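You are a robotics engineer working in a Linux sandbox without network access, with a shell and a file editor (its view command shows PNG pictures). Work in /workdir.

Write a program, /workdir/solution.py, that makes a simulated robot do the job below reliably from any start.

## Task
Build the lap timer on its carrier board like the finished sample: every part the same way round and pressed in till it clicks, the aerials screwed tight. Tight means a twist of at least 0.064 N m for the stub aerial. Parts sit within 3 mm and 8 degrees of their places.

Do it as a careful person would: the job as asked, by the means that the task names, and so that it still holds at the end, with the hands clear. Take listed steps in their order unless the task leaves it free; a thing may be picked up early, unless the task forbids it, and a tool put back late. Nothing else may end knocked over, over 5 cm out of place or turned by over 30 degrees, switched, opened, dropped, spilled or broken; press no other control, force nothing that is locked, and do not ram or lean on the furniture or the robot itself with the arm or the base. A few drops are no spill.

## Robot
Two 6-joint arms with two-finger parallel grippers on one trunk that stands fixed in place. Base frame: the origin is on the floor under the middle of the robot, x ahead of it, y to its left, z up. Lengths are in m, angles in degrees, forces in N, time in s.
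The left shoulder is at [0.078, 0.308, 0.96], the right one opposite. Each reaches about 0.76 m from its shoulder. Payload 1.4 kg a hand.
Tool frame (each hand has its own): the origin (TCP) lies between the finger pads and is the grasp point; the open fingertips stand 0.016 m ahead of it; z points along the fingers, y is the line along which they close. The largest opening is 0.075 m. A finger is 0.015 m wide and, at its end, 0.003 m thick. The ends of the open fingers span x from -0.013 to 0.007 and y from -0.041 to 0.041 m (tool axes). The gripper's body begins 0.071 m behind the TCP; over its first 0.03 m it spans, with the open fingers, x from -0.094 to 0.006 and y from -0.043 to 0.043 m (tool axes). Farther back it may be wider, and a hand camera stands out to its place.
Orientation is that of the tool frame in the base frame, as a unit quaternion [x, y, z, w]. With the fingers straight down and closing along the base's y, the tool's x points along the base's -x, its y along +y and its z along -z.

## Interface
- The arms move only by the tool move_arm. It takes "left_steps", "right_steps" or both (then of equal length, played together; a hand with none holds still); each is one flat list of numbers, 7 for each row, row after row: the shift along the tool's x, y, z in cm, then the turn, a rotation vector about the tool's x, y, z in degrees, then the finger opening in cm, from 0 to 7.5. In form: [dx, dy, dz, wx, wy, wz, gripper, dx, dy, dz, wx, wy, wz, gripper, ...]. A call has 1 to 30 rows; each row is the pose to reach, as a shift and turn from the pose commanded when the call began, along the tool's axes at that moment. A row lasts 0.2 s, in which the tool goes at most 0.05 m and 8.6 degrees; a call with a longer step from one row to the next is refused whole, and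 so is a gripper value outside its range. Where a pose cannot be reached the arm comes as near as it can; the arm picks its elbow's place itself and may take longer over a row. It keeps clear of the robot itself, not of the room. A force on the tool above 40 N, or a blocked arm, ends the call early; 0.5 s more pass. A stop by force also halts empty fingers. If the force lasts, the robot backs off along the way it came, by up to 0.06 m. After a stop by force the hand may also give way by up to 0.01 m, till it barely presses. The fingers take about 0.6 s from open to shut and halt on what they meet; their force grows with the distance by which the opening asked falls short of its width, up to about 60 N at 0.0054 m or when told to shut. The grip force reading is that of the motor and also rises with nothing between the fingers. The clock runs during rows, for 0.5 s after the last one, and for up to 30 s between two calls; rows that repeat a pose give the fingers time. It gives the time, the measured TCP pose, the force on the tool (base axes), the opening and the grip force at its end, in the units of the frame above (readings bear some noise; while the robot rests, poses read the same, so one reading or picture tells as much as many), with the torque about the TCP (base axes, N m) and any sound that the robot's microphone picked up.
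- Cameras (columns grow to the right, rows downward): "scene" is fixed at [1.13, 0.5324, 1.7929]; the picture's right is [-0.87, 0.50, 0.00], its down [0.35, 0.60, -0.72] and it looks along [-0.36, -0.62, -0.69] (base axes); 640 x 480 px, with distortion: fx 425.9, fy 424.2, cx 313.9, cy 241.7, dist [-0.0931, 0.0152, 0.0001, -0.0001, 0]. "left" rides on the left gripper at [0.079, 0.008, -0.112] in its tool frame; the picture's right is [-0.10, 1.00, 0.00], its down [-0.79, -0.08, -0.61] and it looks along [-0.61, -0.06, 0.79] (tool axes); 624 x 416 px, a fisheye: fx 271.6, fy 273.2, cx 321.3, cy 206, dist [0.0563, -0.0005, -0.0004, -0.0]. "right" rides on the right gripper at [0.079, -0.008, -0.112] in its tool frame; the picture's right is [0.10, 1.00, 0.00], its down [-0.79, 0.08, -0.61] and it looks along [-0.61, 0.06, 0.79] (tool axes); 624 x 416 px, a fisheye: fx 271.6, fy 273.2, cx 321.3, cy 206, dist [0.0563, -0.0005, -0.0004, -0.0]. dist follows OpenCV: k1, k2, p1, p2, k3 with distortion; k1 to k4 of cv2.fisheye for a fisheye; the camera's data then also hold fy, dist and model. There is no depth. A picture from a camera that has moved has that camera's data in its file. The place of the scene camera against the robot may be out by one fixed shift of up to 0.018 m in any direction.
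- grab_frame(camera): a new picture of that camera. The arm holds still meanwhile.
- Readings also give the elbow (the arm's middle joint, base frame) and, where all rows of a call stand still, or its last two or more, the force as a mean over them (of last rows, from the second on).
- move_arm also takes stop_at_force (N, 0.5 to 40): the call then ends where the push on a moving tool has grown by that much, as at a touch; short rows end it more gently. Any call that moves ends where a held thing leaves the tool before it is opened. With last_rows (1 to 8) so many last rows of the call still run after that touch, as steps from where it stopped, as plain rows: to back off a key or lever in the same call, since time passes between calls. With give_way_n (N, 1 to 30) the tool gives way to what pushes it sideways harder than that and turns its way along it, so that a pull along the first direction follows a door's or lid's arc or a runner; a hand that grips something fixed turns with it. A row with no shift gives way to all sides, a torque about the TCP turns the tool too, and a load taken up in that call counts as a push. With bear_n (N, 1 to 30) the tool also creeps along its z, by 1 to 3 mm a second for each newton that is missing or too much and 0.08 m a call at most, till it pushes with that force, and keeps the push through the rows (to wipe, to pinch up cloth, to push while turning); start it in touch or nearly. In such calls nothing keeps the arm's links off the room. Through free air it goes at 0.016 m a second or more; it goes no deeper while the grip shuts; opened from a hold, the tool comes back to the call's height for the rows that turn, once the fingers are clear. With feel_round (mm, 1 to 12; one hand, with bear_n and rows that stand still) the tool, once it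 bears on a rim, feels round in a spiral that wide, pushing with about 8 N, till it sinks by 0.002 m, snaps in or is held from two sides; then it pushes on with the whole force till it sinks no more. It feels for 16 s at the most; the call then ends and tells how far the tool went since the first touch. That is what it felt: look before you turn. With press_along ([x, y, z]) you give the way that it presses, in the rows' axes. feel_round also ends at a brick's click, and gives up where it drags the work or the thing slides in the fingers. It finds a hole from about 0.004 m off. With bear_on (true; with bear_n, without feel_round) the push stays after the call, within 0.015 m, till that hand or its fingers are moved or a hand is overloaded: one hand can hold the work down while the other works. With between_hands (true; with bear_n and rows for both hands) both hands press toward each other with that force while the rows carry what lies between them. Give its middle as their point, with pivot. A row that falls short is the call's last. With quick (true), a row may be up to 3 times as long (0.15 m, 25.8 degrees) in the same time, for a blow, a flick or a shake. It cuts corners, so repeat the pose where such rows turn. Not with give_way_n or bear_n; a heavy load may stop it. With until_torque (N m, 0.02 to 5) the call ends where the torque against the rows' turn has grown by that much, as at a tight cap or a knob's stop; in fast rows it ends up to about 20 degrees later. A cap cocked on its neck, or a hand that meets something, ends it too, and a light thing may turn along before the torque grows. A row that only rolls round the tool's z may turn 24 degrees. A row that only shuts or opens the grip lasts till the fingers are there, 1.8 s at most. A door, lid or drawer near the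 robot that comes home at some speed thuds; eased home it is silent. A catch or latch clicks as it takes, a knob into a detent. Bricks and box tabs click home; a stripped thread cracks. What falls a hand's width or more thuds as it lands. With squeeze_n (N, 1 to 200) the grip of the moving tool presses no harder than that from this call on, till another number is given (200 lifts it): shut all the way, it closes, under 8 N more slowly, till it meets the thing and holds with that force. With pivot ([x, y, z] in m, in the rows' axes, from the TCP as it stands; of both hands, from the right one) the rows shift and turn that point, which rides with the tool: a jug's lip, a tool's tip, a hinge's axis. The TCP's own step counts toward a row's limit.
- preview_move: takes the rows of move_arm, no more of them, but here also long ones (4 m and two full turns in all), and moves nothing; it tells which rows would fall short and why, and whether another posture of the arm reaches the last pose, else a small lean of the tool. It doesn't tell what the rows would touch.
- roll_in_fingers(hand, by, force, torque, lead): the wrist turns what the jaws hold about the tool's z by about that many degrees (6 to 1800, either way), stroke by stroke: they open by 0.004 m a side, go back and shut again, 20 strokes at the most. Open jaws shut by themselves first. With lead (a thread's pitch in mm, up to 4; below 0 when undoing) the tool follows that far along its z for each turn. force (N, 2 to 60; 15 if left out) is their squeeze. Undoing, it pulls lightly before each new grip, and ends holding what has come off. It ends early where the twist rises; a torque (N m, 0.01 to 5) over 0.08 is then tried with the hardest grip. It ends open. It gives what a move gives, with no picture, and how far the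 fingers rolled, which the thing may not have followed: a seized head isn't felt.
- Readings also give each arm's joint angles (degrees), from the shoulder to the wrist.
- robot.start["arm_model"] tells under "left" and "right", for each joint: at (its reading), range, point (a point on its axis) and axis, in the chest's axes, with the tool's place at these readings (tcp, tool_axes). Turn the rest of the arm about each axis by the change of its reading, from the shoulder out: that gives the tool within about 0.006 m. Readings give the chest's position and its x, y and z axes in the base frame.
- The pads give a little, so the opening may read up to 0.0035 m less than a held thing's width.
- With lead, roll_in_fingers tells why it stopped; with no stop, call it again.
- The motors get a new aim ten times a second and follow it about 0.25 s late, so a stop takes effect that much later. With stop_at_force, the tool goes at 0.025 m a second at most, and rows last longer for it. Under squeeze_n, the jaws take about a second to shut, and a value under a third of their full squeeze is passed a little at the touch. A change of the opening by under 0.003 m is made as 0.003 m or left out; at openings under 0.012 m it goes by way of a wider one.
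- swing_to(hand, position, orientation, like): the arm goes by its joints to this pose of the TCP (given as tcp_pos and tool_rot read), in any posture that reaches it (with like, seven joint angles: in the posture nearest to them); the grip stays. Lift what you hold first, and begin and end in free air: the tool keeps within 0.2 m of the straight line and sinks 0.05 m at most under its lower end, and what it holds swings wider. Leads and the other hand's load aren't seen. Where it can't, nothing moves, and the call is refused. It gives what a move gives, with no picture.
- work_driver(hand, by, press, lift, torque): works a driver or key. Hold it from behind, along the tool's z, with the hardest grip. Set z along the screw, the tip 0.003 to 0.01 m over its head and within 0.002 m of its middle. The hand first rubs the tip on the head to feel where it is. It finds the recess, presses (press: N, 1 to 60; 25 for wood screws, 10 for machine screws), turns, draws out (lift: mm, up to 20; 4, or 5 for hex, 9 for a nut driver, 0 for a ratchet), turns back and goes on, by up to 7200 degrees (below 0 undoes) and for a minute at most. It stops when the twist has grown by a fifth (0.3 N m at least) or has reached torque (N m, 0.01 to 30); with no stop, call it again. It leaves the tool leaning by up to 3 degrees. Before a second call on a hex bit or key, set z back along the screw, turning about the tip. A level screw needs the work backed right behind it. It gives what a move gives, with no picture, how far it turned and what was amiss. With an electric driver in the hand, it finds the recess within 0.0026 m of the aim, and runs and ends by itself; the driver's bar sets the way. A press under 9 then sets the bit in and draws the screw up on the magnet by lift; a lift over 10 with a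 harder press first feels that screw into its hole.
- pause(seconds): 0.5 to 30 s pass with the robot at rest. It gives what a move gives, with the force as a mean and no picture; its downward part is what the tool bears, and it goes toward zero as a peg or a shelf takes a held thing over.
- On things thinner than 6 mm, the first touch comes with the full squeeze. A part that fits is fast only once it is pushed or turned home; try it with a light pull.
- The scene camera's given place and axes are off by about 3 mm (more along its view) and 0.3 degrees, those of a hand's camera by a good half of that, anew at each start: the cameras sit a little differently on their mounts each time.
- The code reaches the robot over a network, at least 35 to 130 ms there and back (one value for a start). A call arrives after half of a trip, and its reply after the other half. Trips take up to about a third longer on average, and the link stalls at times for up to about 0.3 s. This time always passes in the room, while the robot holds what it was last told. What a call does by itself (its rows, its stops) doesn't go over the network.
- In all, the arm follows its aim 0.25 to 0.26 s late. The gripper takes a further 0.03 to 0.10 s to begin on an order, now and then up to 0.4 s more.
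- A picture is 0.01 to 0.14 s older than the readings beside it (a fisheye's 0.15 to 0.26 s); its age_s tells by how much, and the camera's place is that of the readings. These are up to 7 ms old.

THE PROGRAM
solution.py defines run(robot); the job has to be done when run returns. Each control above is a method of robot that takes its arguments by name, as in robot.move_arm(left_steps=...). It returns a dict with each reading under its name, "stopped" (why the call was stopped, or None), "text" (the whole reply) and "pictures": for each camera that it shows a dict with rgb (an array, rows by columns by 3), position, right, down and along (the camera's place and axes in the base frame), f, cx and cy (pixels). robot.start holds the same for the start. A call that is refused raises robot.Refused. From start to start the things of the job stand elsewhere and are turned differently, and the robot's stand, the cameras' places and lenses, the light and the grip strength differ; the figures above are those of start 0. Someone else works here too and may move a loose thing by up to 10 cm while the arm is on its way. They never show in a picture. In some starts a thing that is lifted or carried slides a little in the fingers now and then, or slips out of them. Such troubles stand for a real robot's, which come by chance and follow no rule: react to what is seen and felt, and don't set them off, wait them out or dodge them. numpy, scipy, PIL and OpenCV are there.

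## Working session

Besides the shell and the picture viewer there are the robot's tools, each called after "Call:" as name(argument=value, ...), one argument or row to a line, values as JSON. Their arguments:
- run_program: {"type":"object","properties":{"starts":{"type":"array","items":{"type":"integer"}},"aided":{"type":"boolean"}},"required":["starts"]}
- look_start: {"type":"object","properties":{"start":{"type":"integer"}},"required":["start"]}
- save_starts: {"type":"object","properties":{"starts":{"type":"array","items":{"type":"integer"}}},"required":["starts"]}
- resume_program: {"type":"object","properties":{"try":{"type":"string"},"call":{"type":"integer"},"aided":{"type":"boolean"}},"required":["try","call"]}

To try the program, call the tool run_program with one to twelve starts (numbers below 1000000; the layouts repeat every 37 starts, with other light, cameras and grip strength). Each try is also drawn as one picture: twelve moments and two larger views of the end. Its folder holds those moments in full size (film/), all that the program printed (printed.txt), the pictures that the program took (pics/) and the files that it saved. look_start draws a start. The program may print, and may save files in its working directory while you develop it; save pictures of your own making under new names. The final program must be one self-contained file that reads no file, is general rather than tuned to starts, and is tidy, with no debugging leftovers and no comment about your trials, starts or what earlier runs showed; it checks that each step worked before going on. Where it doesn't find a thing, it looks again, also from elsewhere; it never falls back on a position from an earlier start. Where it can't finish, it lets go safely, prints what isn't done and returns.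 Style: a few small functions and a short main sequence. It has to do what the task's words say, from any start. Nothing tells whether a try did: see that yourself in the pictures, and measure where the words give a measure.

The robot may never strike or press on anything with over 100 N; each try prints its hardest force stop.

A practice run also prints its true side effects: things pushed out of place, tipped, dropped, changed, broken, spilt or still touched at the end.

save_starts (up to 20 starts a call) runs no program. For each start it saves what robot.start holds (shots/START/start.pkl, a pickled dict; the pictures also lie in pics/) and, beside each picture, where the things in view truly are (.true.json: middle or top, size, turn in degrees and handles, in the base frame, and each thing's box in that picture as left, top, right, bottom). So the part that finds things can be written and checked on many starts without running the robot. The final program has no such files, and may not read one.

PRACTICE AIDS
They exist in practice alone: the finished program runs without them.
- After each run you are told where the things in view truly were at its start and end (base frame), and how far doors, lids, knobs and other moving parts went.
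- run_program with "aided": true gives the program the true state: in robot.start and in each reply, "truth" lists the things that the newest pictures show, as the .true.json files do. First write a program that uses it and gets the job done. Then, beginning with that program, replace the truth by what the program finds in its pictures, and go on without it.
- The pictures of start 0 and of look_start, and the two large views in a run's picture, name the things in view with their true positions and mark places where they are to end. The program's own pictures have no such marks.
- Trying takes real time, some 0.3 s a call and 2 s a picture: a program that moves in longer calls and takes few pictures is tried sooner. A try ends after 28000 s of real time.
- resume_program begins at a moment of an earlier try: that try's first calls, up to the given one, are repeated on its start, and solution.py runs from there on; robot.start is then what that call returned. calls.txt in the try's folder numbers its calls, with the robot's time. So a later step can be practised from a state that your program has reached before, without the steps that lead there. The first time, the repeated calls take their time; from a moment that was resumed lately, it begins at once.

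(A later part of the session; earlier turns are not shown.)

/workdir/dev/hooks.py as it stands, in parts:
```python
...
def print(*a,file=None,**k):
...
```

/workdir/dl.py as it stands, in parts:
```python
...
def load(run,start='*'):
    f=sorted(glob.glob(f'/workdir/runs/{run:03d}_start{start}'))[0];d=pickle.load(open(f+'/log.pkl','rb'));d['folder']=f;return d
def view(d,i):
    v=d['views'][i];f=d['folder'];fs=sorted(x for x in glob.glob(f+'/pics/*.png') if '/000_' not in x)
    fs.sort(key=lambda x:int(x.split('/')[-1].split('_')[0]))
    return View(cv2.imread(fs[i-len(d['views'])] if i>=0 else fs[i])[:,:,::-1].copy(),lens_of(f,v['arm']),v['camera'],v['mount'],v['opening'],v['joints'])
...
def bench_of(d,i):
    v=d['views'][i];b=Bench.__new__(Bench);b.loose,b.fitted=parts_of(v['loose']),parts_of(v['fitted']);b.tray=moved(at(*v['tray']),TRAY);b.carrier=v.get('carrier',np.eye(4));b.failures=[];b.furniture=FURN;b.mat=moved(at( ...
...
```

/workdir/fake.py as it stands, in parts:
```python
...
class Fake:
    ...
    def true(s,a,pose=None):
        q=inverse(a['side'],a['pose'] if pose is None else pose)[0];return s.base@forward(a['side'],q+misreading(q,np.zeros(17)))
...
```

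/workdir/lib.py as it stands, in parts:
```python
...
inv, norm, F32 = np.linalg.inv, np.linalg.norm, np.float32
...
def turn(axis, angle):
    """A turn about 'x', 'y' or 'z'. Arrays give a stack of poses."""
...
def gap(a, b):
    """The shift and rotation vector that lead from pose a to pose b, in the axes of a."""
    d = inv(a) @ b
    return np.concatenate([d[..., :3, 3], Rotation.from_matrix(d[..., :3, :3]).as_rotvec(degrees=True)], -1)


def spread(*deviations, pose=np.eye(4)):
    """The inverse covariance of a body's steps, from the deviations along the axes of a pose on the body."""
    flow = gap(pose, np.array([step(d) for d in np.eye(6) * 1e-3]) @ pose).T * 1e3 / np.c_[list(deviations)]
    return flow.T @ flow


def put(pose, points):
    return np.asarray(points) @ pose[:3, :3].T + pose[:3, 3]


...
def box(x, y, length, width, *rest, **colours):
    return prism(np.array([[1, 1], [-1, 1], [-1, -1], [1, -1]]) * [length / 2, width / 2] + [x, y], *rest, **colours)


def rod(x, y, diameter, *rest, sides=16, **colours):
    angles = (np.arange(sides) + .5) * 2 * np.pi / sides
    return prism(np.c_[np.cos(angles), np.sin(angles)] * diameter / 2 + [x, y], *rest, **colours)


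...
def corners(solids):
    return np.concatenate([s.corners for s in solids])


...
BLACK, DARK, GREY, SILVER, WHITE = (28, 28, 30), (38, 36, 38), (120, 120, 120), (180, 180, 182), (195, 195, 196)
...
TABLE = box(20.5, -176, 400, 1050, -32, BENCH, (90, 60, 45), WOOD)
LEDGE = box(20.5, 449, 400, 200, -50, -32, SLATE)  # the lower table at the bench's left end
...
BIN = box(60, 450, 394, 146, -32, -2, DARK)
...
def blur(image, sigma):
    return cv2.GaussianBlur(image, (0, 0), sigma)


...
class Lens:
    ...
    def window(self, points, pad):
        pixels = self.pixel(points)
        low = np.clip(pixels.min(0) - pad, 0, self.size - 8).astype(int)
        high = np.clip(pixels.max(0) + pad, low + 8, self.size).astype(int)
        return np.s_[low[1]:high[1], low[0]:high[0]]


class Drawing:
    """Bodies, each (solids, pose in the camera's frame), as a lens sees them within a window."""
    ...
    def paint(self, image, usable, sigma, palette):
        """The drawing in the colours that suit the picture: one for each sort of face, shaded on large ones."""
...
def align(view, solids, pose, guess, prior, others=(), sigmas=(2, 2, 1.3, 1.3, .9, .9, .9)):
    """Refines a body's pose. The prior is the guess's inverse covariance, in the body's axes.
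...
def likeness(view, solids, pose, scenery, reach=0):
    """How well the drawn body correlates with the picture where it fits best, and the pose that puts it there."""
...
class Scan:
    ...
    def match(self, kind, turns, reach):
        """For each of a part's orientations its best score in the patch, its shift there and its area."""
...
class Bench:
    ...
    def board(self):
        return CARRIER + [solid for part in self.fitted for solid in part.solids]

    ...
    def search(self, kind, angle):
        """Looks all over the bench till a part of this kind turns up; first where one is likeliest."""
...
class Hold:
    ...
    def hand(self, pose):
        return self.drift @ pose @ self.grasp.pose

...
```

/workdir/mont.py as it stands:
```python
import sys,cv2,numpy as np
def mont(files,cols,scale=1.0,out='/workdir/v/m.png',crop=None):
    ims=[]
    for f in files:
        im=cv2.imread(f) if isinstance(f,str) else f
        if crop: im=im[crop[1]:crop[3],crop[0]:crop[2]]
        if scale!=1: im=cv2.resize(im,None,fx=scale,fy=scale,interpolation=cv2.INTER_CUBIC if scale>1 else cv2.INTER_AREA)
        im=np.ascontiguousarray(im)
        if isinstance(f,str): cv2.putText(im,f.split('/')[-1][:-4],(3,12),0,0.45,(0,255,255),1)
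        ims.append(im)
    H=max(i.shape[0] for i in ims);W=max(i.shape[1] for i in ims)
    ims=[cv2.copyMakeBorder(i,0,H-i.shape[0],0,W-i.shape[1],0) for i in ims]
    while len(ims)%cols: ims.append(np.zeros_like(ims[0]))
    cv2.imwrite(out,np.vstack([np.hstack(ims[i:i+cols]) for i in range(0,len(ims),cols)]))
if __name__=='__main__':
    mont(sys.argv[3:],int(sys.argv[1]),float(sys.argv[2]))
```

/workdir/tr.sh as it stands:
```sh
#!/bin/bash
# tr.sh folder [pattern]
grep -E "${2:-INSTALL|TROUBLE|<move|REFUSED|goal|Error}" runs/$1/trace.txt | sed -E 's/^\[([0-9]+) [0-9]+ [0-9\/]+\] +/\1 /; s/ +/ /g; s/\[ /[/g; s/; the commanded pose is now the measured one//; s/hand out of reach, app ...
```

View /workdir/v/m.png

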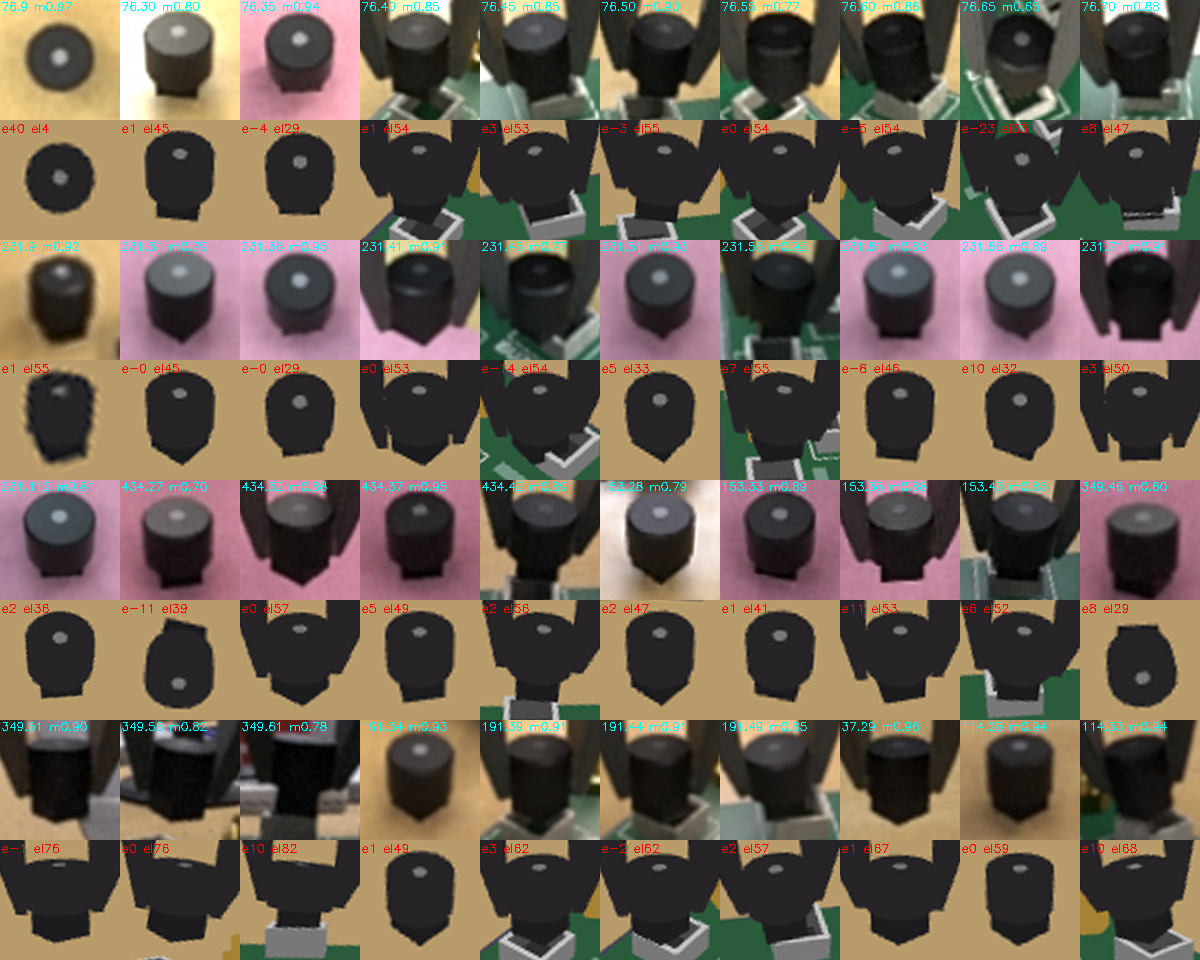

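```bash
cd /workdir; export OMP_NUM_THREADS=1 OPENBLAS_NUM_THREADS=1; cat > b2.py <<'EOF'
from dl import *
S=pickle.load(open('buz.pkl','rb'));D={}
def model(w,h,dia,H): return [box(0, 0, w, w, 0, h, BLACK), rod(0, 0, dia, h, H, DARK,sides=24), rod(0, 0, 3.3, 7, H+.1, GREY)]
good=[s for s in S if 44<s['el']<80 and s['dist']<200 and s['tilt']<4 and s['f']['match']>.75 and (abs(s['f']['pose'][0,3]-58)>30 or abs(s['f']['pose'][1,3]+54)>30)]
print(len(good))
V=[]
for s in good:
    d=D.get(s['st']) or load(28,s['st']);D[s['st']]=d;V.append(view(d,s['view']))
def resid(v,sol,pose):
    eye=inv(v.camera);w=v.lens.window(put(eye@pose,corners(model(14,7,18,18))),6)
    dr=Drawing(v.lens,[(sol,eye@pose),(v.hand[:4],inv(v.mount))],w);im=blur(v.rgb[w].astype(F32),.6);u=v.beyond_tips[w];pal=None
    for _ in range(3): dn,pal=dr.paint(im,u,.9,pal)
    return (((im-dn)**2).sum(2)*u).sum()
def total(p):
    sol=model(*p);r=[]
    for s,v in zip(good[::2],V[::2]):
        pose=s['f']['pose']@turn('z',-s['e'])
        pose=align(v,sol,pose,pose,spread(3,3,3,1,1,.7),sigmas=(1.3,.9,.9,.9))[0]
        r.append(resid(v,sol,pose))
    return np.log(r).mean()
p=np.array([10,6.8,16,17]);best=total(p);print(best)
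for stp in (.6,.3):
  for i in (0,1,2,3,0,1):
    for sg in (1,-1):
        while True:
            q=p.copy();q[i]+=sg*stp;t=total(q)
            if t<best: p,best=q,t;print(p,best)
            else: break
EOF
time python b2.py; python - <<'EOF'
import json,glob
for f in glob.glob('/workdir/shots/0/pics/*scene.true.json'):
    j=json.load(open(f))
    for t in (j if isinstance(j,list) else j.get('things',[])):
        print({k:t[k] for k in t if k in('name','size','centre')})
EOF
```

```text
64
12.910067
[10.   6.2 16.  17. ] 12.807704
[10.   5.6 16.  17. ] 12.758969
[10.3  5.6 16.  17. ] 12.756377
{'name': 'video receiver module', 'centre': [0.507, -0.145, 0.771], 'size': [0.024, 0.028, 0.015]}
{'name': 'video receiver module', 'centre': [0.426, 0.006, 0.768], 'size': [0.024, 0.028, 0.015]}
{'name': 'video receiver module', 'centre': [0.583, -0.153, 0.768], 'size': [0.024, 0.028, 0.015]}
{'name': 'video receiver module', 'centre': [0.465, -0.397, 0.774], 'size': [0.024, 0.028, 0.015]}
{'name': 'green processor module', 'centre': [0.55, -0.213, 0.768], 'size': [0.022, 0.048, 0.015]}
{'name': 'purple logger module', 'centre': [0.461, -0.184, 0.773], 'size': [0.022, 0.024, 0.013]}
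{'name': 'blue display module', 'centre': [0.434, -0.229, 0.773], 'size': [0.04, 0.026, 0.014]}
{'name': 'red power module', 'centre': [0.416, -0.044, 0.768], 'size': [0.02, 0.024, 0.016]}
{'name': 'round buzzer', 'centre': [0.464, -0.509, 0.769], 'size': [0.016, 0.016, 0.017]}
{'name': 'yellow fuse', 'centre': [0.45, -0.455, 0.766], 'size': [0.014, 0.012, 0.02]}
{'name': 'round cell', 'centre': [0.521, 0.313, 0.779], 'size': [0.065, 0.018, 0.018]}
{'name': 'round cell', 'centre': [0.46, 0.175, 0.779], 'size': [0.065, 0.018, 0.018]}
{'name': 'stub aerial', 'centre': [0.588, 0.158, 0.776], 'size': [0.013, 0.013, 0.05]}
{'name': 'stub aerial', 'centre': [0.381, 0.19, 0.766], 'size': [0.013, 0.013, 0.05]}
{'name': 'stub aerial', 'centre': [0.521, 0.12, 0.766], 'size': [0.013, 0.013, 0.05]}
{'name': 'stub aerial', 'centre': [0.438, 0.123, 0.766], 'size': [0.013, 0.013, 0.05]}
real	0m17.837s
user	0m17.310s
sys	0m0.486s
```

```bash
cd /workdir; export OMP_NUM_THREADS=1 OPENBLAS_NUM_THREADS=1; cat > b3.py <<'EOF'
from dl import *
S=pickle.load(open('buz.pkl','rb'));D={}
def model(w,h,dia,H): return [box(0, 0, w, w, 0, h, BLACK), rod(0, 0, dia, h, H, DARK), rod(0, 0, 3.3, 7, H+.1, GREY)]
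good=[s for s in S if 25<s['el']<85 and s['dist']<200 and s['tilt']<4 and s['f']['pose'][2,2]>.97 and (abs(s['f']['pose'][0,3]-58)>30 or abs(s['f']['pose'][1,3]+54)>30)]
print(len(good))
sol=model(10.2,5.9,16,17);R=[]
for s in good:
    d=D.get(s['st']) or load(28,s['st']);D[s['st']]=d;v=view(d,s['view']);b=bench_of(d,s['view'])
    true=s['f']['pose']@turn('z',-s['e']);things=[(b.board(),b.carrier)];sc=things+[([TABLE, LEDGE, BIN, *b.mat, *b.tray], np.eye(4))]
    err=lambda p:(gap(true,p)[5]+45)%90-45
    pr=spread(3,3,3,1,1,10);g=true@turn('z',np.random.uniform(-45,45))
    p0=align(v,sol,g,g,pr,things)[0]
    spins=np.arange(-45,45,5);m=[likeness(v,sol,p0@turn('z',a),sc)[0] for a in spins];p1=p0@turn('z',spins[np.argmax(m)])
    p2,I,_=align(v,sol,p1,p1,pr,things,(1.3,.9,.9,.9))
    c=[align(v,sol,p0@turn('z',a),p0@turn('z',a),pr,things,(1.3,1.3,.9,.9,.9)) for a in (0,30,-30)]
    p3=max(c,key=lambda x:x[2])[0];p4=max(c,key=lambda x:likeness(v,sol,x[0],sc)[0])[0]
    R.append([s['el'],s['held'],s['e'],err(p0),err(p1),err(p2),err(p3),err(p4),np.sqrt(inv(I+pr)[5,5]),(s['true']-s['az']+45)%90-45])
R=np.array(R)
for lo,hi in ((25,36),(36,44),(44,55),(55,90)):
    r=R[(R[:,0]>=lo)&(R[:,0]<hi)];print(lo,hi,len(r));print(np.percentile(abs(r[:,2:9]),[50,80,95,100],axis=0).round(1))
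print(R[(R[:,0]>44)&(abs(R[:,5])>4)].round(1))
EOF
time python b3.py
```

```text
99
25 36 23
[[ 5.2 19.8  3.5  3.5  8.2  8.2  2. ]
 [10.3 31.9 11.2  9.3 18.3 16.2  2.1]
 [35.9 38.6 39.2 38.6 40.1 38.3  2.3]
 [44.2 40.1 44.3 43.7 42.1 39.7  2.8]]
36 44 8
[[ 1.8 22.9  3.   2.3  3.1  3.9  2. ]
 [ 3.2 28.3  3.7  3.5  4.4  6.7  2.1]
 [ 5.5 34.2 10.8  8.8  6.9 20.   2.5]
 [ 6.7 36.6 14.6 11.5  8.1 26.4  2.7]]
44 55 52
[[ 2.6 22.8  2.1  1.   3.5  3.7  1.8]
 [ 4.8 35.4  4.7  2.2  8.4  9.   2. ]
 [ 6.4 42.  18.3 16.3 13.9 19.1  2.2]
 [11.  43.4 34.4 35.3 43.8 37.5  2.7]]
55 90 16
[[ 1.5 27.6  2.5  1.9  2.4  3.   2. ]
 [ 2.4 36.3  5.4  3.   4.7  4.7  2.7]
 [ 3.1 44.5  9.9  7.  10.9 20.8  4. ]
 [ 3.8 44.9 10.6 13.4 18.3 28.2  6.6]]
[[ 47.8   0.    3.5  10.4  30.4  32.4  10.4  10.4   2.1 -25.9]
 [ 44.9   0.    3.3 -39.7   5.3   4.3  -9.   -9.    1.8 -28.8]
 [ 45.7   0.    4.9  28.6   3.6   4.3   2.1   2.1   1.9  13.4]
 [ 45.    0.   -5.1   6.5  -8.5  -4.8   5.8   5.8   2.   -5.8]
 [ 46.6   0.    2.4 -16.6   3.4   4.9  14.3  14.3   1.6 -43.8]
 [ 45.8   0.    5.9  30.1   5.1   4.6   2.3   2.3   2.1   5.3]
 [ 66.6   0.    3.8   5.4   5.4   4.8   4.7   4.7   2.1  36. ]
 [ 80.8   1.    2.4 -44.4  10.6  13.4  18.3  18.3   6.6  -5. ]
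 [ 54.4   0.   -0.6  35.6 -34.4 -35.3   2.5   2.5   2.7 -43.3]
 [ 48.9   0.   -1.  -35.9 -30.9 -30.3  -4.4  -4.4   2.2 -41.2]
 [ 67.7   1.    0.1 -14.3  -9.3  -4.8  -8.4  -8.4   2.   41.7]]
real	0m34.855s
user	0m34.149s
sys	0m0.669s
```

```bash
cd /workdir; ./tr.sh 028_start37 'take|goal|PUSH|HOOKED|TROUBLE|ON |AT |FREE|<|lower|CARR|locate' 150 | awk '$1>=1200 && $1<1238' | grep -v "^120[0-1] locate"; echo; ./tr.sh 028_start434 'take|goal|PUSH|HOOKED|TROUBLE|ON |AT |FREE|<|CARR' 150 | awk '$1>=849 && $1<926'; echo;  ./tr.sh 028_start114 'take|goal|PUSH|HOOKED|TROUBLE|ON |AT |FREE|<|CARR' 150 | awk '$1>=948 && $1<1018'
```

```text
1200 take display [-116.8 -227.8 1.3] yaw -2 tilt 0 q0.88 right p20 y-2 l-0 cost 3.0
1202 lower 12 0 [-0.7 -1.1 0.7] lag [-1.7 -3. 2.7 -0.3 -0.5 -0.3]
1203 locate v129 m0.50 moved [1.8 0.6 -0.5 0.2 0.5 0.3] reg None
1204 lower 26 0 [1.8 0.5 -1.2] lag [-1.2 1.2 -0.6 -2.4 -0.6 -2.8]
1207 FREE True 9.8
1209 locate v130 m0.57 moved [2.4 -0. -0.5 -1.5 0.4 1.2] reg None
1209 locate v130 m0.57 moved [3.2 0. -1.1 -1.5 -0.2 1.2] reg None
1209 locate v130 m0.58 moved [3.1 -0.1 0.3 -1.7 -11. 1.6] reg None
1209 locate v130 m0.58 moved [2.5 0.1 -2.3 -1.2 10.7 0.8] reg None
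1209 taken w38.9 slip [2.8 -0.3 -1.9 -0.5 -0.1 0.7]
1209 goal SEAT ('p20 y1 l0', 'slack 18')
1211 lower 12 0 [1. -1.3 2.7] lag [-1.6 -3. -0.3 1.4 -0.1 -2.4]
1212 locate v131 m0.68 moved [1. 0.1 -1.4 -0.5 0.2 0.8] reg [0.9 -2.5 -1.2 -0.1 -0. -0.2]
1212 AT [0.2 -4.2 10.1 3.6 8.1 0. ] raw [1.3 -4.1 9.1 3.3 8.2 0.4] slip [2.8 -0.3 -2.3 -0.7 -0.2 1.1] m0.68 
1213 lower 8 1 [1.1 0.5 -0.7] lag [-1.6 -3. -0.3 1.4 -0.1 -2.4]
1215 locate v132 m0.70 moved [0.6 0.1 0.4 -0.2 -2.5 0.3] reg [1. -2. -1. -0.1 -0.1 -0.1]
1215 ON [-4.5 -4.5 9. 3.1 7.5 0.1] raw [-1.8 -4.2 6.4 3. 6.3 0.2] slip [0.9 -0.2 1.1 -0.8 1. 1.4] m0.70 want z9.3
1218 lower 8 1 [3.1 1.9 0.3] lag [-1.6 -3. -0.3 1.4 -0.1 -2.4]
1219 HOOKED [1. -1.] [0. 0.] [-6.9 -3.4 1.1 -0.8 1.5 -0.2]
1220 PUSH 21 False [-6.2 -3.4 1.1 -0.5 1.2 -0. ]
1221 PUSH 28 False [-6.1 -2.5 1.8 -0.6 1.8 0.1]
1223 FREE True 9.6
1225 lower 12 0 [0.7 -1.8 -0.2] lag [-2.2 0.3 -0.3 0.7 -0.3 -0.3]
1226 locate v133 m0.28 moved [-0.8 0.1 -0.3 -0.4 2.4 0. ] reg [1.2 -2. -1. -0.2 0.1 -0.1]
1226 locate v133 m0.28 moved [-0. -0.9 -9.1 0.3 0.4 -0.1] reg [1.2 -2. -1. -0.2 0.1 -0.1]
1226 locate v133 m0.31 moved [1.1 -0.9 -10.2 0.3 -4.3 0.2] reg [1.2 -2. -1. -0.2 0.1 -0.1]
1226 locate v133 m0.24 moved [0.9 -0.6 -8.2 0.2 -5.5 0.1] reg [1.2 -2. -1. -0.2 0.1 -0.1]
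1226 AT [-0.8 4.8 14.2 -4. -8. 0.3] raw [-1.4 4.8 14.4 -4.4 -5.7 0.4] slip [0.5 -0.4 0.8 -0.8 1. 1.4] m0.28 
1227 lower 8 1 [0.1 1.3 -0.1] lag [-2.2 0.3 -0.3 0.7 -0.3 -0.3]
1229 locate v134 m0.15 moved [-0.6 0.1 -0.1 -0. 2.8 -0.2] reg [1.5 -2. -0.8 -0.2 0. -0.2]
1229 locate v134 m0.18 moved [-0.3 -0.2 -7.3 -0.1 -1.6 0.1] reg [1.5 -2. -0.8 -0.2 0. -0.2]
1229 locate v134 m0.23 moved [-0.2 -0.5 -8. -0.2 -3.8 0.4] reg [1.5 -2. -0.8 -0.2 0. -0.2]
1229 locate v134 m0.16 moved [-2. -0.1 -9.7 -0.1 6.9 -0.5] reg [1.5 -2. -0.8 -0.2 0. -0.2]
1229 ABANDON w38.7 [-25.3 -42.7 24.8]
1231 FREE True 8.2
1231 goal stage (array([-96. , -386. , -5.6]), 'p20 y-0 l0', 'slack 60')
1233 lower 12 0 [1.7 0. 0.9] lag [0.7 1.8 -5.6 3.8 0.2 0.5]
1234 lower 16 1 [-1.6 -0.3 -4.8] lag [0.7 1.8 -5.6 3.8 0.2 0.5]
1237 TROUBLE the display has shifted in the fingers 

852 take video receiver [-81.9 -486. -3.6] yaw 37 tilt 0 q0.66 right p-0 y37 l0 cost 10.1
859 FREE True 12.7
861 taken w23.0 slip [1.4 -0. -1.1 -0. 0.4 0.1]
861 goal stage (array([-139. , -109. , -11.6]), 'p0 y-0 l0', 'slack 33')
863 <move_arm> {'stopped': 'stopped in row 1 (right hand): the held thing left the tool'}
871 take video receiver [-115.5 -122.8 -3.9] yaw 2 tilt 0 q0.59 left p10 y2 l0 cost 3.6
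879 FREE True 6.8
881 taken w22.7 slip [0.1 0. -1.4 -0.3 0.5 -0.3]
881 goal SEAT ('p10 y-1 l0', 'slack 24')
884 AT [1.7 -0.9 13.7 3.7 -7.6 -0.2] raw [0.8 -0.9 14.6 3.4 -7.8 -0.3] slip [-0.2 -0.1 -1.3 -0.5 0.7 -0.3] m0.79 
887 ON [0.3 2.6 8.7 3.8 -8.3 -0. ] raw [1.4 2.5 7.8 3.4 -8.8 -0.1] slip [-1.6 -0.2 1. -1. 1.2 -0.3] m0.79 want z8.9
891 HOOKED [-1. -1.] [0. -0.] [6. 2.4 0.7 -0.4 -0.3 -0.3]
892 PUSH 21 False [6.8 2.2 4.8 -0.3 -0.9 0.1]
893 PUSH 28 False [5.9 4.4 2.6 -0.3 -0.4 0.2]
895 FREE False 4.3
896 PUSH 21 False [3.7 6.6 2.8 -0.1 -0.4 0.2]
897 PUSH 28 False [4.4 6.8 3.3 0.5 -0.1 0. ]
899 FREE False 3.9
900 PUSH 21 False [1.4 8.4 3.1 0.3 0.6 -0. ]
901 PUSH 28 False [1.4 7.9 3.2 0.8 0.4 0.1]
903 FREE True 7.8
906 CARRIER [-11.7 4.8 0. 0. 0. 0.8]
906 AT [7.4 0.7 11.2 4. -8.4 -1.9] raw [7.9 0.7 10.8 4. -8.6 -2. ] slip [-1.6 -0.2 0.9 -1. 1.4 -0.4] m0.74 
909 ON [2.2 3.5 8.9 3.8 -7.9 0.2] raw [3.1 3.4 8.1 3.4 -8. 0.1] slip [-1.7 -0.3 1. -1.4 1.6 -0.4] m0.78 want z8.9
913 HOOKED [-1. -1.] [0. -0.] [2.1 7.8 7.2 0.6 0.3 -0.5]
914 PUSH 21 False [2.6 7.1 7.8 0.2 -0.3 -0.1]
915 PUSH 28 False [3.1 6.8 7.5 0.7 -0.2 -0. ]
917 FREE True 7.5
917 ABANDON w22.7 [20.2 95. 34.9]
919 FREE True 10.1
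919 goal stage (array([-139. , -109. , -11.6]), 'p10 y-0 l0', 'slack 31')
925 TROUBLE the video receiver did not go into its socket 

949 take display [-93.6 188.3 4.2] yaw 1 tilt 1 q0.69 left p10 y1 l-0 cost 1.9
957 FREE True 10.6
959 taken w38.9 slip [1. 0.2 0.5 0.4 -0.7 -0.5]
959 goal SEAT ('p10 y-0 l0', 'slack 18')
962 AT [3.3 6.4 11.7 -3.1 8.8 0.8] raw [3.4 6.4 11.6 -3. 9. 0.6] slip [1. 0.2 0.4 0.5 -0.9 -0.6] m0.78 
965 ON [-3.7 2.7 9. -3.8 9. -0.1] raw [-2.3 2.5 7. -3.8 10.1 -0.3] slip [-1.1 -0. 3.3 0.5 -2. -0.7] m0.80 want z9.3
969 HOOKED [1. 1.] [0. -0.] [-0.2 1.5 6.8 -0.3 0.5 0. ]
970 PUSH 21 False [-0.1 -0.5 7.6 -0.5 -0.1 -0.2]
971 PUSH 28 False [1.6 0.8 7. -0.2 0.2 -0.1]
973 FREE True 10.5
976 AT [-2.3 -0. 11. -4.1 -8.3 0.3] raw [-1.9 -0. 10.9 -4. -10.1 0.2] slip [-4.3 0.1 1.1 0.5 -1.8 -0.7] m0.34 
979 ON [-4.2 4.3 1.4 -4. -10.7 -0.1] raw [0.7 3.8 -1.3 -3.8 -21. 0.5] slip [-8.1 -0.8 -0.6 0.3 1.5 -0.8] m0.37 want z8.8
983 HOOKED [-1. 1.] [2. -0.1] [-4.4 3. 1.3 0.9 1.5 -0.4]
984 PUSH 21 False [-4.7 2. -1.8 0.7 1.3 -0.4]
985 <move_arm> {'heard': 'snap'}
985 PUSH 28 True [-4.5 2. -1.9 0.8 1.4 -0.3]
991 take processor [-94.6 -548.1 -3.8] yaw -44 tilt 0 q0.61 right p30 y46 l0 cost 3.2
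998 FREE True 5.6
1000 taken w46.8 slip [1.3 0.2 -0.5 -0. 0.7 0.1]
1000 goal SEAT ('p30 y90 l0', 'slack 9')
1003 AT [-0.4 -2.7 9.6 3.5 -7.5 0.4] raw [-0.4 -3.4 9.8 3.1 -7.4 0.2] slip [1. 0.2 -0.6 -0. 0.3 -0.1] m0.77 
1006 ON [-1.9 -1.6 9.7 3.7 -7.2 -0.5] raw [-1.9 -2. 9.9 3.5 -7.2 -0.6] slip [0.7 0.2 -0.1 -0.1 0. -0.2] m0.77 want z9.8
1010 HOOKED [-1. -1.] [-0. 0.] [3.5 0.3 5.3 0. -0.7 -0.7]
1011 PUSH 21 False [4.5 1. 6.7 1.2 -0.3 -0.2]
1012 PUSH 28 False [3.4 1.9 7.9 1.1 -0.3 -0.1]
1014 FREE False 3.0
1015 <move_arm> {'heard': 'snap'}
1015 PUSH 21 True [-0.2 -0.3 0.5 0.6 -0.4 -0.1]
```

```bash
cd /workdir; ./tr.sh 028_start114 'take|goal|PUSH|HOOKED|TROUBLE|ON |AT |FREE|<|CARR|SCREW' 150 | awk '$1>=125 && $1<170'; echo; ./tr.sh 028_start191 'take|goal|PUSH|HOOKED|TROUBLE|ON |AT |FREE|<|CARR|SCREW' 150 | awk '$1>=570 && $1<620'; echo;  ./tr.sh 028_start434 'take|goal|PUSH|HOOKED|TROUBLE|ON |AT |FREE|<|CARR|SCREW' 150 | awk '$1>=555 && $1<650'; echo; ./tr.sh 028_start349 'take |PUSH|HOOKED|TROUBLE|ON |AT |FREE|<|CARR|SCREW' 150 | awk '$1>=253 && $1<322'
```

```text
127 take stub aerial [-123.9 -0.4 -4.5] yaw 156 tilt 90 q0.88 right p-35 y156 l-0 cost 8.8
134 FREE True 8.8
136 taken w11.7 slip [-0.6 0. -2.7 -0.2 0.1 -0. ]
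136 goal SEAT ('p55 y90 l0', 'slack 8')
139 AT [-1.8 -1.4 8.8 -8.4 -0.8 0.2] raw [-1.7 -0.4 8.6 -8.2 -1. 0.3] slip [-0.5 0.3 -2.8 -0.3 0.4 0.2] m0.83 
142 ON [-3.1 -0.8 5. -7.9 -0.5 -0.1] raw [-3.1 1. 4.6 -7.8 -0.6 -0.1] slip [-0.7 0.3 -2.4 -0.3 0.5 0.3] m0.82 want z5.1
146 HOOKED [0.1 -2. ] [-0. 0.] [-2.3 -1.8 2.9 -0.3 0.6 -0.3]
147 AT [-3.2 0.4 4.7 0.1 0.4 0. ] raw [-3.2 2.3 4.6 0.2 0.4 -0. ] slip [-0.5 0. -2.6 -0.4 0.7 0.3] m0.85 
149 FREE True 11.0
152 AT [-5.9 -1.7 6.7 -8.3 -0.2 0. ] raw [-5.9 -1. 6.6 -8.4 -0.4 0.1] slip [-0.5 0.2 -2.8 -0.4 0.5 0.5] m0.82 
155 ON [-7.7 -3.3 -0.3 -8.8 1.1 -0.1] raw [-7.8 -1.8 -0.6 -8.8 1.1 -0.1] slip [-0.3 0.1 -3. -0.4 0.5 0.5] m0.78 want z5.1
159 HOOKED [0.1 -2. ] [-0.1 2. ] [-7.2 -4.3 -1.7 -1.2 2.3 -0.7]
160 AT [-7.1 -4. -0.8 -1.4 2.3 -0.8] raw [-7. -3.3 -0.9 -1.6 2.1 -0.8] slip [-0.4 -0. -3.2 -0.5 0.3 0.6] m0.82 
165 ABANDON w0.0 [54.8 -35.5 44.4]
168 TROUBLE the hand does not hold the stub aerial squarely 

570 FREE True 12.8
572 taken w11.2 slip [0.8 -0.2 -1.3 -0. -0.2 -0.1]
572 goal SEAT ('p50 y30 l0', 'slack 49')
575 AT [1.1 -2.6 10.5 4.2 -7.2 0.1] raw [1.7 -2.1 10.4 4.3 -6.8 0.1] slip [1.1 -0.3 -1.4 0.1 -0.4 -0.4] m0.86 
578 ON [-1.3 -2.4 4.5 3.7 -6.5 0. ] raw [-0.4 -1.9 4.4 3.6 -6.1 -0. ] slip [0.9 -0.2 -1. 0.2 -0.8 -0.5] m0.87 want z5.1
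582 HOOKED [1.8 0.9] [0. 0.] [-2.6 0.1 3.2 0.3 0.6 -0.2]
583 AT [-1.9 -0.6 4.8 0.3 -0.1 -0.6] raw [-0.6 -0.1 4.5 0.3 -0.5 -0.7] slip [0.9 -0.3 -1.1 -0.1 -0.5 -0.4] m0.89 
585 FREE True 10.9
588 AT [-1. 1.4 11.4 -4.1 6.8 0.2] raw [-0.1 1.7 11.1 -4.2 6.5 0.2] slip [0.9 -0.4 -1.2 -0.3 -0.4 -0.3] m0.90 
591 ON [-1.4 1.1 4.9 -3.8 6.9 -0. ] raw [0.1 1.8 4.4 -4. 7. -0.1] slip [0.5 -0.6 -0.4 -0.4 -0.4 -0.3] m0.89 want z5.1
595 HOOKED [-1.8 -0.9] [1.8 0.9] [1.1 1.2 4.1 0.2 0.2 -0.3]
596 AT [2.1 0.9 4.9 0.7 -0.7 -0.4] raw [3.7 1.6 4.6 0.9 -1.3 -0.5] slip [0.3 -0.6 -0.6 -0.6 0.2 -0.3] m0.90 
598 FREE True 10.2
601 AT [-0.2 -3.1 8.8 3.6 -6.6 -0.3] raw [0.6 -2.7 8.7 3.6 -6.3 -0.3] slip [0.5 -0.5 -0.8 -0.6 -0. -0.4] m0.87 
604 ON [0.1 -4.2 4.8 3.5 -7. -0.2] raw [1.3 -3.6 4.7 3.4 -6.8 -0.2] slip [0.4 -0.4 -0.6 -0.6 -0.2 -0.5] m0.87 want z5.1
608 HOOKED [1.8 0.9] [-1.8 -0.9] [-7. -3. -1.7 -0. 1.1 -0.4]
609 AT [-6.6 -4.5 -0.6 -0.3 0.4 -0.9] raw [-5.4 -4. -0.8 -0.3 0.1 -1.1] slip [0.4 -0.6 -0.8 -0.8 0. -0.4] m0.90 
614 ABANDON w0.0 [48.1 72.9 54.5]
617 TROUBLE the hand does not hold the stub aerial squarely 
619 take stub aerial [78.3 135.1 -4.9] yaw 153 tilt 90 q0.70 left p15 y-27 l-0 cost 18.8

559 FREE True 9.6
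561 taken w11.4 slip [0.4 -0.2 -3.8 0.4 -0.1 -0.5]
561 goal SEAT ('p50 y30 l0', 'slack 50')
564 AT [0.7 6. 11.2 3.8 -6.5 1.6] raw [-0. 5.7 11.2 3.7 -5.6 1.6] slip [0.8 0.1 -3.9 0.7 -1. -0.7] m0.84 
567 ON [-1.3 2.2 5. 3.3 -6.9 0.3] raw [-1.9 2.1 5. 3.4 -6.3 0.3] slip [0.8 0.3 -3.7 0.9 -1.4 -1. ] m0.89 want z5.1
571 HOOKED [1.8 0.9] [0. 0.] [-1. 1.1 1.4 0.6 0.1 -0.5]
572 CARRIER [-8.5 -2. 0. 0. 0. -1.3]
572 AT [1.5 0.9 2.3 0.2 -0.2 -0.7] raw [1.3 0.7 2.3 -0.1 -0.1 -0.8] slip [0.5 0.1 -4. 0.7 -1.7 -0.8] m0.90 
637 ABANDON w9.0 [36.7 68.4 56.3]
639 FREE False 1.1
641 FREE False 0.6
643 FREE False 0.2
646 TROUBLE the hand does not hold the stub aerial squarely 
648 take stub aerial [50.7 77.6 29.6] yaw -18 tilt 1 q0.56 left p14 y-33 l-1 cost 1.3

255 take stub aerial [-12.4 161.3 4.9] yaw 111 tilt 90 q0.70 left p-35 y111 l0 cost 17.2
263 FREE True 7.6
265 goal SEAT ('p55 y15 l0', 'slack 13')
268 AT [-1.7 2.6 6.2 1.8 -7.9 -0.2] raw [-1. 2.8 6.3 1.9 -8. -0.1] slip [2.4 0.1 -2.7 0.1 0.2 0.1] m0.88 
271 ON [1. 0.3 3.9 1.3 -8.4 -0. ] raw [1.9 0.4 3.9 1.2 -9.1 -0.1] slip [2.2 0.2 -2.8 -0.1 0.8 0.4] m0.88 want z5.1
275 HOOKED [2. 0.4] [0. 0.] [-1.7 0. 1.6 0.1 0.4 -0.1]
276 AT [1. 0.1 2.1 0.2 0. 1. ] raw [1.4 0.3 2. 0.5 0.1 1. ] slip [2.1 0.3 -3. 0.1 0.8 0.2] m0.91 
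316 ABANDON w0.0 [44.8 -31.4 55.1]
319 TROUBLE the hand does not hold the stub aerial squarely 
```

```bash
cd /workdir; cat > st3.py <<'EOF'
import re,glob,sys,collections
import numpy as np
np.set_printoptions(precision=1,suppress=True,linewidth=200)
V=lambda r:[np.array(x.split(),float) for x in re.findall(r'\[([^\]]*)',r)]
out=[]
for f in sorted(glob.glob('runs/028*/trace.txt')):
    kind=None;hk=None
    for l in open(f):
        m=re.match(r'\[(\d+) (\d+) (\d+)/(\d+)\] +(.*)',l)
        if not m: continue
        n,t,w,c,r=m.groups();n=int(n)
        if r.startswith('take '): kind=r[5:].split('[')[0].strip()
        if kind!='stub aerial': continue
        if r.startswith('goal SEAT') and 'None' not in r: p,y=map(int,re.search(r"p(-?\d+) y(-?\d+)",r).groups())
        elif r.startswith('HOOKED'): hk=V(r);nh=n;post=None
        elif r.startswith('AT ') and hk is not None and n==nh+1: post=V(r)
        elif hk is not None and (r.startswith(('SCREWED','TROUBLE')) or (r.startswith('FREE') and n==nh+3)):
            out.append((r[:4],f.split('start')[1].split('/')[0],nh,n-nh,p,y,hk[1],hk[2][:3],None if post is None else post[0][:5],None if post is None else post[1][:3]));hk=None
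for o in sorted(out,key=lambda o:o[0]): print(*o)
EOF
python st3.py | sed 's/  */ /g'
```

```text
FREE 114 146 3 55 90 [-0. 0.] [-2.3 -1.8 2.9] [-3.2 0.4 4.7 0.1 0.4] [-3.2 2.3 4.6]
FREE 114 466 3 50 30 [0. 0.] [-2.6 1.6 2.9] [-3.5 -0.8 4.6 0.5 0.4] [-3.1 -0.6 4.5]
FREE 153 202 3 55 45 [0. 0.] [-3.2 0.3 2.4] [-2.7 0.3 4.4 0.7 0.1] [-3.1 0.1 4.5]
FREE 153 215 3 55 45 [1.5 1.3] [2.4 2.8 4.3] [ 3.1 3.5 4.9 0.3 -1.2] [4.7 4.9 4.7]
FREE 153 228 3 55 45 [-1.5 -1.3] [-2.7 -1.4 3.2] [-2.8 -1.8 4.7 0.6 -0.3] [-2. -1.1 4.6]
FREE 153 460 3 50 30 [0. 0.] [-1.9 -0.2 2.7] [-1.7 -0.5 4.5 0.2 -0.4] [-2.1 -0.7 4.6]
FREE 153 582 3 50 30 [0. 0.] [-2.3 0.2 3.5] [-1.7 0.3 4.8 0.3 -0.3] [-1.6 0.4 4.8]
FREE 191 351 3 50 45 [0. 0.] [-1.6 -0.1 3.3] [-1.4 -0.6 4.5 0.1 0.1] [-0.7 -0.1 4.3]
FREE 191 582 3 50 30 [0. 0.] [-2.6 0.1 3.2] [-1.9 -0.6 4.8 0.3 -0.1] [-0.6 -0.1 4.5]
FREE 191 595 3 50 30 [1.8 0.9] [1.1 1.2 4.1] [ 2.1 0.9 4.9 0.7 -0.7] [3.7 1.6 4.6]
FREE 191 655 3 50 0 [ 0. -0.] [-3.2 0.7 2.8] [-1.7 -0.3 4.6 0.2 0.5] [ 0.7 -0.5 4. ]
FREE 269 166 3 55 60 [0. 0.] [-0.6 -2.2 1.4] [-0. -2. 4.7 -0.4 0. ] [-0.2 -2.2 4.7]
FREE 269 179 3 55 60 [0.9 1.8] [-1. 0.8 1.4] [-0.7 1.4 4.6 -0.1 0.1] [-1. 0.8 4.6]
FREE 269 441 3 55 45 [0. 0.] [-0.9 -3.2 2.5] [ 0.4 -3.2 4.8 0. 0.3] [ 0.7 -2.7 4.8]
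FREE 310 325 3 60 1 [ 0. -0.] [-3.4 1.1 0.9] [-1.1 -1.2 4.7 0.1 -0.2] [-1.6 -1.2 4.7]
FREE 310 487 3 60 43 [0. 0.] [-6. -7.6 -9.7] [-4.6 -7.8 -6.2 -1.9 1.5] [-6.2 -9.8 -6. ]
FREE 310 500 3 60 43 [1.3 1.5] [-6.9 -8.2 -9.3] [-5.1 -7.5 -6.2 -1.2 1.4] [-5. -7.6 -6.1]
FREE 310 513 3 60 43 [-1.3 -1.5] [-6.8 -8.8 -9.7] [-5.2 -7.8 -6.1 -0.7 0.5] [-4.9 -7.6 -6.1]
FREE 310 526 3 60 43 [0. 0.] [-7.1 -9.3 -9.8] [-5.7 -8.9 -6. -1.1 1.2] [-5.5 -8.8 -6. ]
FREE 349 363 3 50 0 [0. 0.] [ -0.1 -17. 12. ] [ 0.6 -18. 12.1 -2. -1.8] [ 1. -18. 12.1]
FREE 349 376 3 50 0 [2. 0.1] [ 0.7 -17.7 11.9] [ 1.1 -18.2 12. -2.2 -1.4] [ 1.3 -18.2 12. ]
FREE 349 389 3 50 0 [-2. -0.1] [ -3.1 -17.2 11.9] [ -2.8 -17.5 11.9 -1.7 -1.6] [ -2.6 -17.4 11.9]
FREE 349 402 3 50 0 [0. 0.] [ -0.2 -17.7 11.4] [ -0.1 -18.1 11.9 -2.4 -1.4] [ -0. -18.1 11.9]
FREE 349 547 3 60 23 [0. 0.] [-9. -8.4 -6.5] [-9.7 -9.1 -5.9 -0.1 1.5] [-9.2 -9.1 -5.9]
FREE 349 560 3 60 23 [2. 0.4] [ -9.8 -10. -6.8] [-10.1 -11. -5.6 -0.6 2. ] [-10.2 -11.1 -5.6]
FREE 349 573 3 60 23 [-2. -0.4] [-9.9 -9.2 -6.6] [-10. -9.9 -5.5 -0.8 1.4] [-10.1 -10. -5.5]
FREE 349 586 3 60 23 [0. 0.] [-9.4 -9.3 -6.7] [-10. -10.1 -5.6 -0.5 2.2] [-10.1 -10.2 -5.6]
FREE 349 618 3 60 23 [0. 0.] [-9.2 -8.3 -6. ] [-9.9 -9.4 -6. -0.2 1.1] [-9.8 -9.4 -6. ]
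FREE 349 631 3 60 23 [2. 0.4] [ -9.5 -10.4 -6. ] [-10.1 -10.8 -6.1 -0.1 2.1] [ -9.2 -10.7 -6.2]
FREE 349 644 3 60 23 [-2. -0.4] [-10.2 -8.7 -5.8] [-10.7 -9.5 -5.8 -0.5 2. ] [-11.8 -9.8 -5.7]
FREE 349 657 3 60 23 [0. 0.] [-10.9 -10.2 -7.4] [-11.1 -10.9 -6.2 -0.7 1.8] [ -9.4 -10.7 -6.4]
FREE 37 395 3 50 75 [0. 0.] [ 0. -0.9 3.4] [ 1.6 0.8 5.7 0.6 -0.7] [2. 2.5 5.5]
FREE 37 520 3 50 60 [0. 0.] [ 0.1 -4.9 3.3] [ 2.4 -3.9 5.5 0.9 -0.7] [ 4.3 -0.5 4.7]
FREE 393 638 3 60 60 [0. 0.] [-0.2 -2.9 3.3] [-0.7 -1.1 4.7 -0.3 0.2] [-0.9 -1.6 4.8]
SCRE 114 211 103 50 60 [0. 0.] [ 1.8 -0.1 1.4] [ 0.9 1.6 1.8 -0.3 0. ] [0.7 1.4 1.8]
SCRE 114 357 68 50 30 [0. 0.] [-0.7 -0.5 0.9] [ 1. 0.6 2.4 0.2 -0.4] [1. 0.5 2.3]
SCRE 114 479 68 50 30 [1.8 0.9] [-1.3 -0. 1.4] [-0. -0.1 2.3 -0.4 0.5] [0.9 0.4 2.2]
SCRE 114 589 68 50 30 [0. 0.] [-2.4 2.2 1.2] [ 0.8 0.6 2.4 0.1 -0.2] [1. 0.6 2.4]
SCRE 153 241 68 55 45 [0. 0.] [-2.4 -2.6 1.8] [-1.7 -1.6 2.5 -0.2 0.1] [0.7 0.7 2. ]
SCRE 153 351 68 50 30 [0. 0.] [-0.4 0.3 1.2] [ 1.1 0.6 2.2 0.5 -0.7] [0.7 0.5 2.3]
SCRE 153 473 68 50 30 [1.8 0.9] [-0.2 -0.5 1.5] [ 0.1 -0.1 2.1 -0.6 0.3] [0.7 0.2 2. ]
SCRE 153 595 68 50 30 [1.8 0.9] [1. 0.3 2.5] [ 0.9 0.5 2.3 0.1 -0.3] [1. 0.5 2.3]
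SCRE 191 242 68 55 45 [0. 0.] [-0.1 0.1 1.1] [ 0.2 0.3 2. -0.4 0.9] [0.9 1. 2. ]
SCRE 191 364 68 50 45 [1.5 1.3] [ 0.3 -0. 1.7] [ 0.3 0.3 2. -0.7 0.3] [0.9 0.9 1.8]
SCRE 191 473 68 50 30 [0. 0.] [-0.8 1.1 0.3] [ 0.4 0.3 1.9 0.3 -0.5] [1.7 0.9 1.7]
SCRE 191 668 83 50 0 [ 2. -0.1] [0.5 0.1 1.1] [ 0.6 0.1 2.3 -0.1 -0.1] [ 2.6 -0.1 1.9]
SCRE 231 414 68 55 105 [-0. 0.] [ 1.3 -3.1 -0.5] [ 0.4 -0.2 2. -1.5 -0.7] [0.2 0.6 2. ]
SCRE 231 550 108 55 60 [0. 0.] [ 2.1 -0.3 0.2] [ 1. 1.2 2. 0.3 -0.2] [0.7 0.8 2.1]
SCRE 231 701 68 55 105 [-0. 0.] [ 1.8 -3.8 0.5] [ 1.3 -1.9 2.8 -1.1 -0.6] [ 0.7 -0.2 2.5]
SCRE 269 246 153 60 30 [0. 0.] [ 0.6 -0.5 -0.3] [ 0.6 0.3 2.1 0.4 -0.2] [0.9 0.6 2.1]
SCRE 269 454 153 55 45 [1.3 1.5] [-1.9 -2.3 -0.3] [-0.2 -0.1 2.3 -0.2 0.9] [0.4 0.5 2.2]
SCRE 269 668 88 55 60 [0. 0.] [-4.1 -4.9 -0.1] [-1.6 -2.7 3. -0.6 0.7] [-1. -1.8 2.8]
SCRE 37 148 73 50 75 [0. 0.] [ 0.4 -2.6 1.3] [0. 1. 2.1 0.1 0.4] [0.1 1.4 2. ]
SCRE 37 264 88 50 75 [0. 0.] [-0.3 -2. -0.1] [ 0.5 0.4 2.1 0.5 -0.4] [0.8 1.4 2. ]
SCRE 37 408 68 50 75 [0.4 2. ] [-1.5 -5.8 0.7] [-1.1 -4.1 3.3 -1.4 0.2] [-0.6 -2.3 3. ]
SCRE 37 533 368 50 60 [0.9 1.8] [-1.5 -2.5 1.3] [-0.5 -1. 2.7 0.7 -0.3] [0.9 1.6 1.9]
SCRE 38 229 68 50 90 [-0. 0.] [-0. -0.7 1. ] [0. 1.7 2. 0.1 0.1] [-0. 3. 1.9]
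SCRE 38 339 68 50 30 [0. 0.] [-1.2 1.2 0.8] [ 0.4 0.4 2.3 0.9 -0.6] [1.6 0.9 2.1]
SCRE 38 449 68 50 74 [0. 0.] [ 0.5 -2.6 0.7] [-0. -0.3 2.1 -1.5 0.1] [0.1 0.7 2. ]
SCRE 38 559 68 50 44 [0. 0.] [-0.6 1.6 0.8] [ 0.5 0.5 2.4 0.5 -0.1] [1. 0.9 2.3]
SCRE 393 292 103 50 62 [0. 0.] [-0.3 -3. 0.6] [ 0.5 0.6 2.2 0.1 -0.2] [1.3 2.2 1.8]
SCRE 393 441 153 50 45 [0. 0.] [-0. -3. 1.1] [ 0.2 0.3 2.3 -0.2 0.4] [0.5 0.7 2.1]
SCRE 393 651 83 60 60 [0.9 1.8] [ 0.8 -0.5 0.6] [ 0.4 0.7 2.3 -0.7 0. ] [0.6 1. 2.3]
SCRE 393 780 93 50 17 [0. 0.] [-1.6 0.4 0.5] [ 1.2 0.5 2.2 0.3 -0.3] [2.6 0.7 2. ]
SCRE 434 221 68 50 30 [0. 0.] [0.5 0.1 1.3] [1.4 0.7 2.1 0.1 0.2] [1.4 0.8 2. ]
SCRE 434 331 68 50 45 [0. 0.] [ 0.6 -0.2 1.6] [ 1.6 1.4 2.1 -0.2 -0. ] [0.7 0.7 2.2]
SCRE 434 441 68 50 30 [0. 0.] [-1.5 -0.3 0.6] [ 1.1 0.4 2.3 0. -0.2] [1.3 0.5 2.2]
SCRE 76 415 68 60 105 [-0. 0.] [ 1.4 -2.7 0.5] [ 0.4 0.2 1.8 -0.9 -0.9] [0.1 1.1 1.8]
SCRE 76 526 68 60 105 [-0. 0.] [ 1.2 -3.1 0.1] [ 0.3 -0.6 1.8 -1.4 -0.6] [-0.2 0.9 1.7]
SCRE 76 635 68 55 90 [-0. 0.] [ 0.9 -0.2 1.1] [ 1.3 0.9 2.8 -1.9 -0.7] [ 1.4 -1. 3.1]
SCRE 76 746 73 60 75 [0. 0.] [ 1.2 -1.4 0.7] [ 0.4 0.5 2.3 -0.4 -0.2] [0.5 1.2 2.2]
TROU 114 159 9 55 90 [-0.1 2. ] [-7.2 -4.3 -1.7] [-7.1 -4. -0.8 -1.4 2.3] [-7. -3.3 -0.9]
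TROU 191 608 9 50 30 [-1.8 -0.9] [-7. -3. -1.7] [-6.6 -4.5 -0.6 -0.3 0.4] [-5.4 -4. -0.8]
TROU 269 192 14 55 60 [-0.9 -1.8] [-6. -4.6 -3.7] [-5.7 -3.1 -0.9 -0.5 0.8] [-5.9 -3.7 -0.8]
TROU 310 338 104 60 1 [ 2. -0.1] [-2.7 -0.1 -2.7] [ 2. -0.3 2.1 -0.2 -0.7] [ 1.6 -0.2 2.1]
TROU 310 558 115 60 43 [0. 0.] [-7. -5.5 -2.9] [-5.7 -5.7 0.6 -0.6 2. ] [-7. -7.2 0.7]
TROU 349 275 44 55 15 [0. 0.] [-1.7 0. 1.6] [1. 0.1 2.1 0.2 0. ] [1.4 0.3 2. ]
TROU 349 437 9 50 -15 [ 0. -0.] [ -9.8 -14.4 0.9] [ -9.6 -15.4 0.6 -1.3 1.2] [ -9.4 -15.5 0.6]
TROU 349 488 16 60 23 [0. 0.] [-9.4 -0.7 -1. ] [-9.2 -0.9 0.4 1.2 1.8] [-10.9 -1.2 0.6]
TROU 349 689 10 51 27 [0. 0.] [2.1 1.3 0.2] [ 3.6 1.1 1.9 0.2 -0.7] [1.8 0.5 2. ]
TROU 393 237 9 60 2 [ 0. -0.] [-4.9 4.7 -3.5] [-4.1 4.4 -0.8 0.9 0.1] [-3.6 4.4 -0.8]
TROU 434 571 75 50 30 [0. 0.] [-1. 1.1 1.4] [ 1.5 0.9 2.3 0.2 -0.2] [1.3 0.7 2.3]
```

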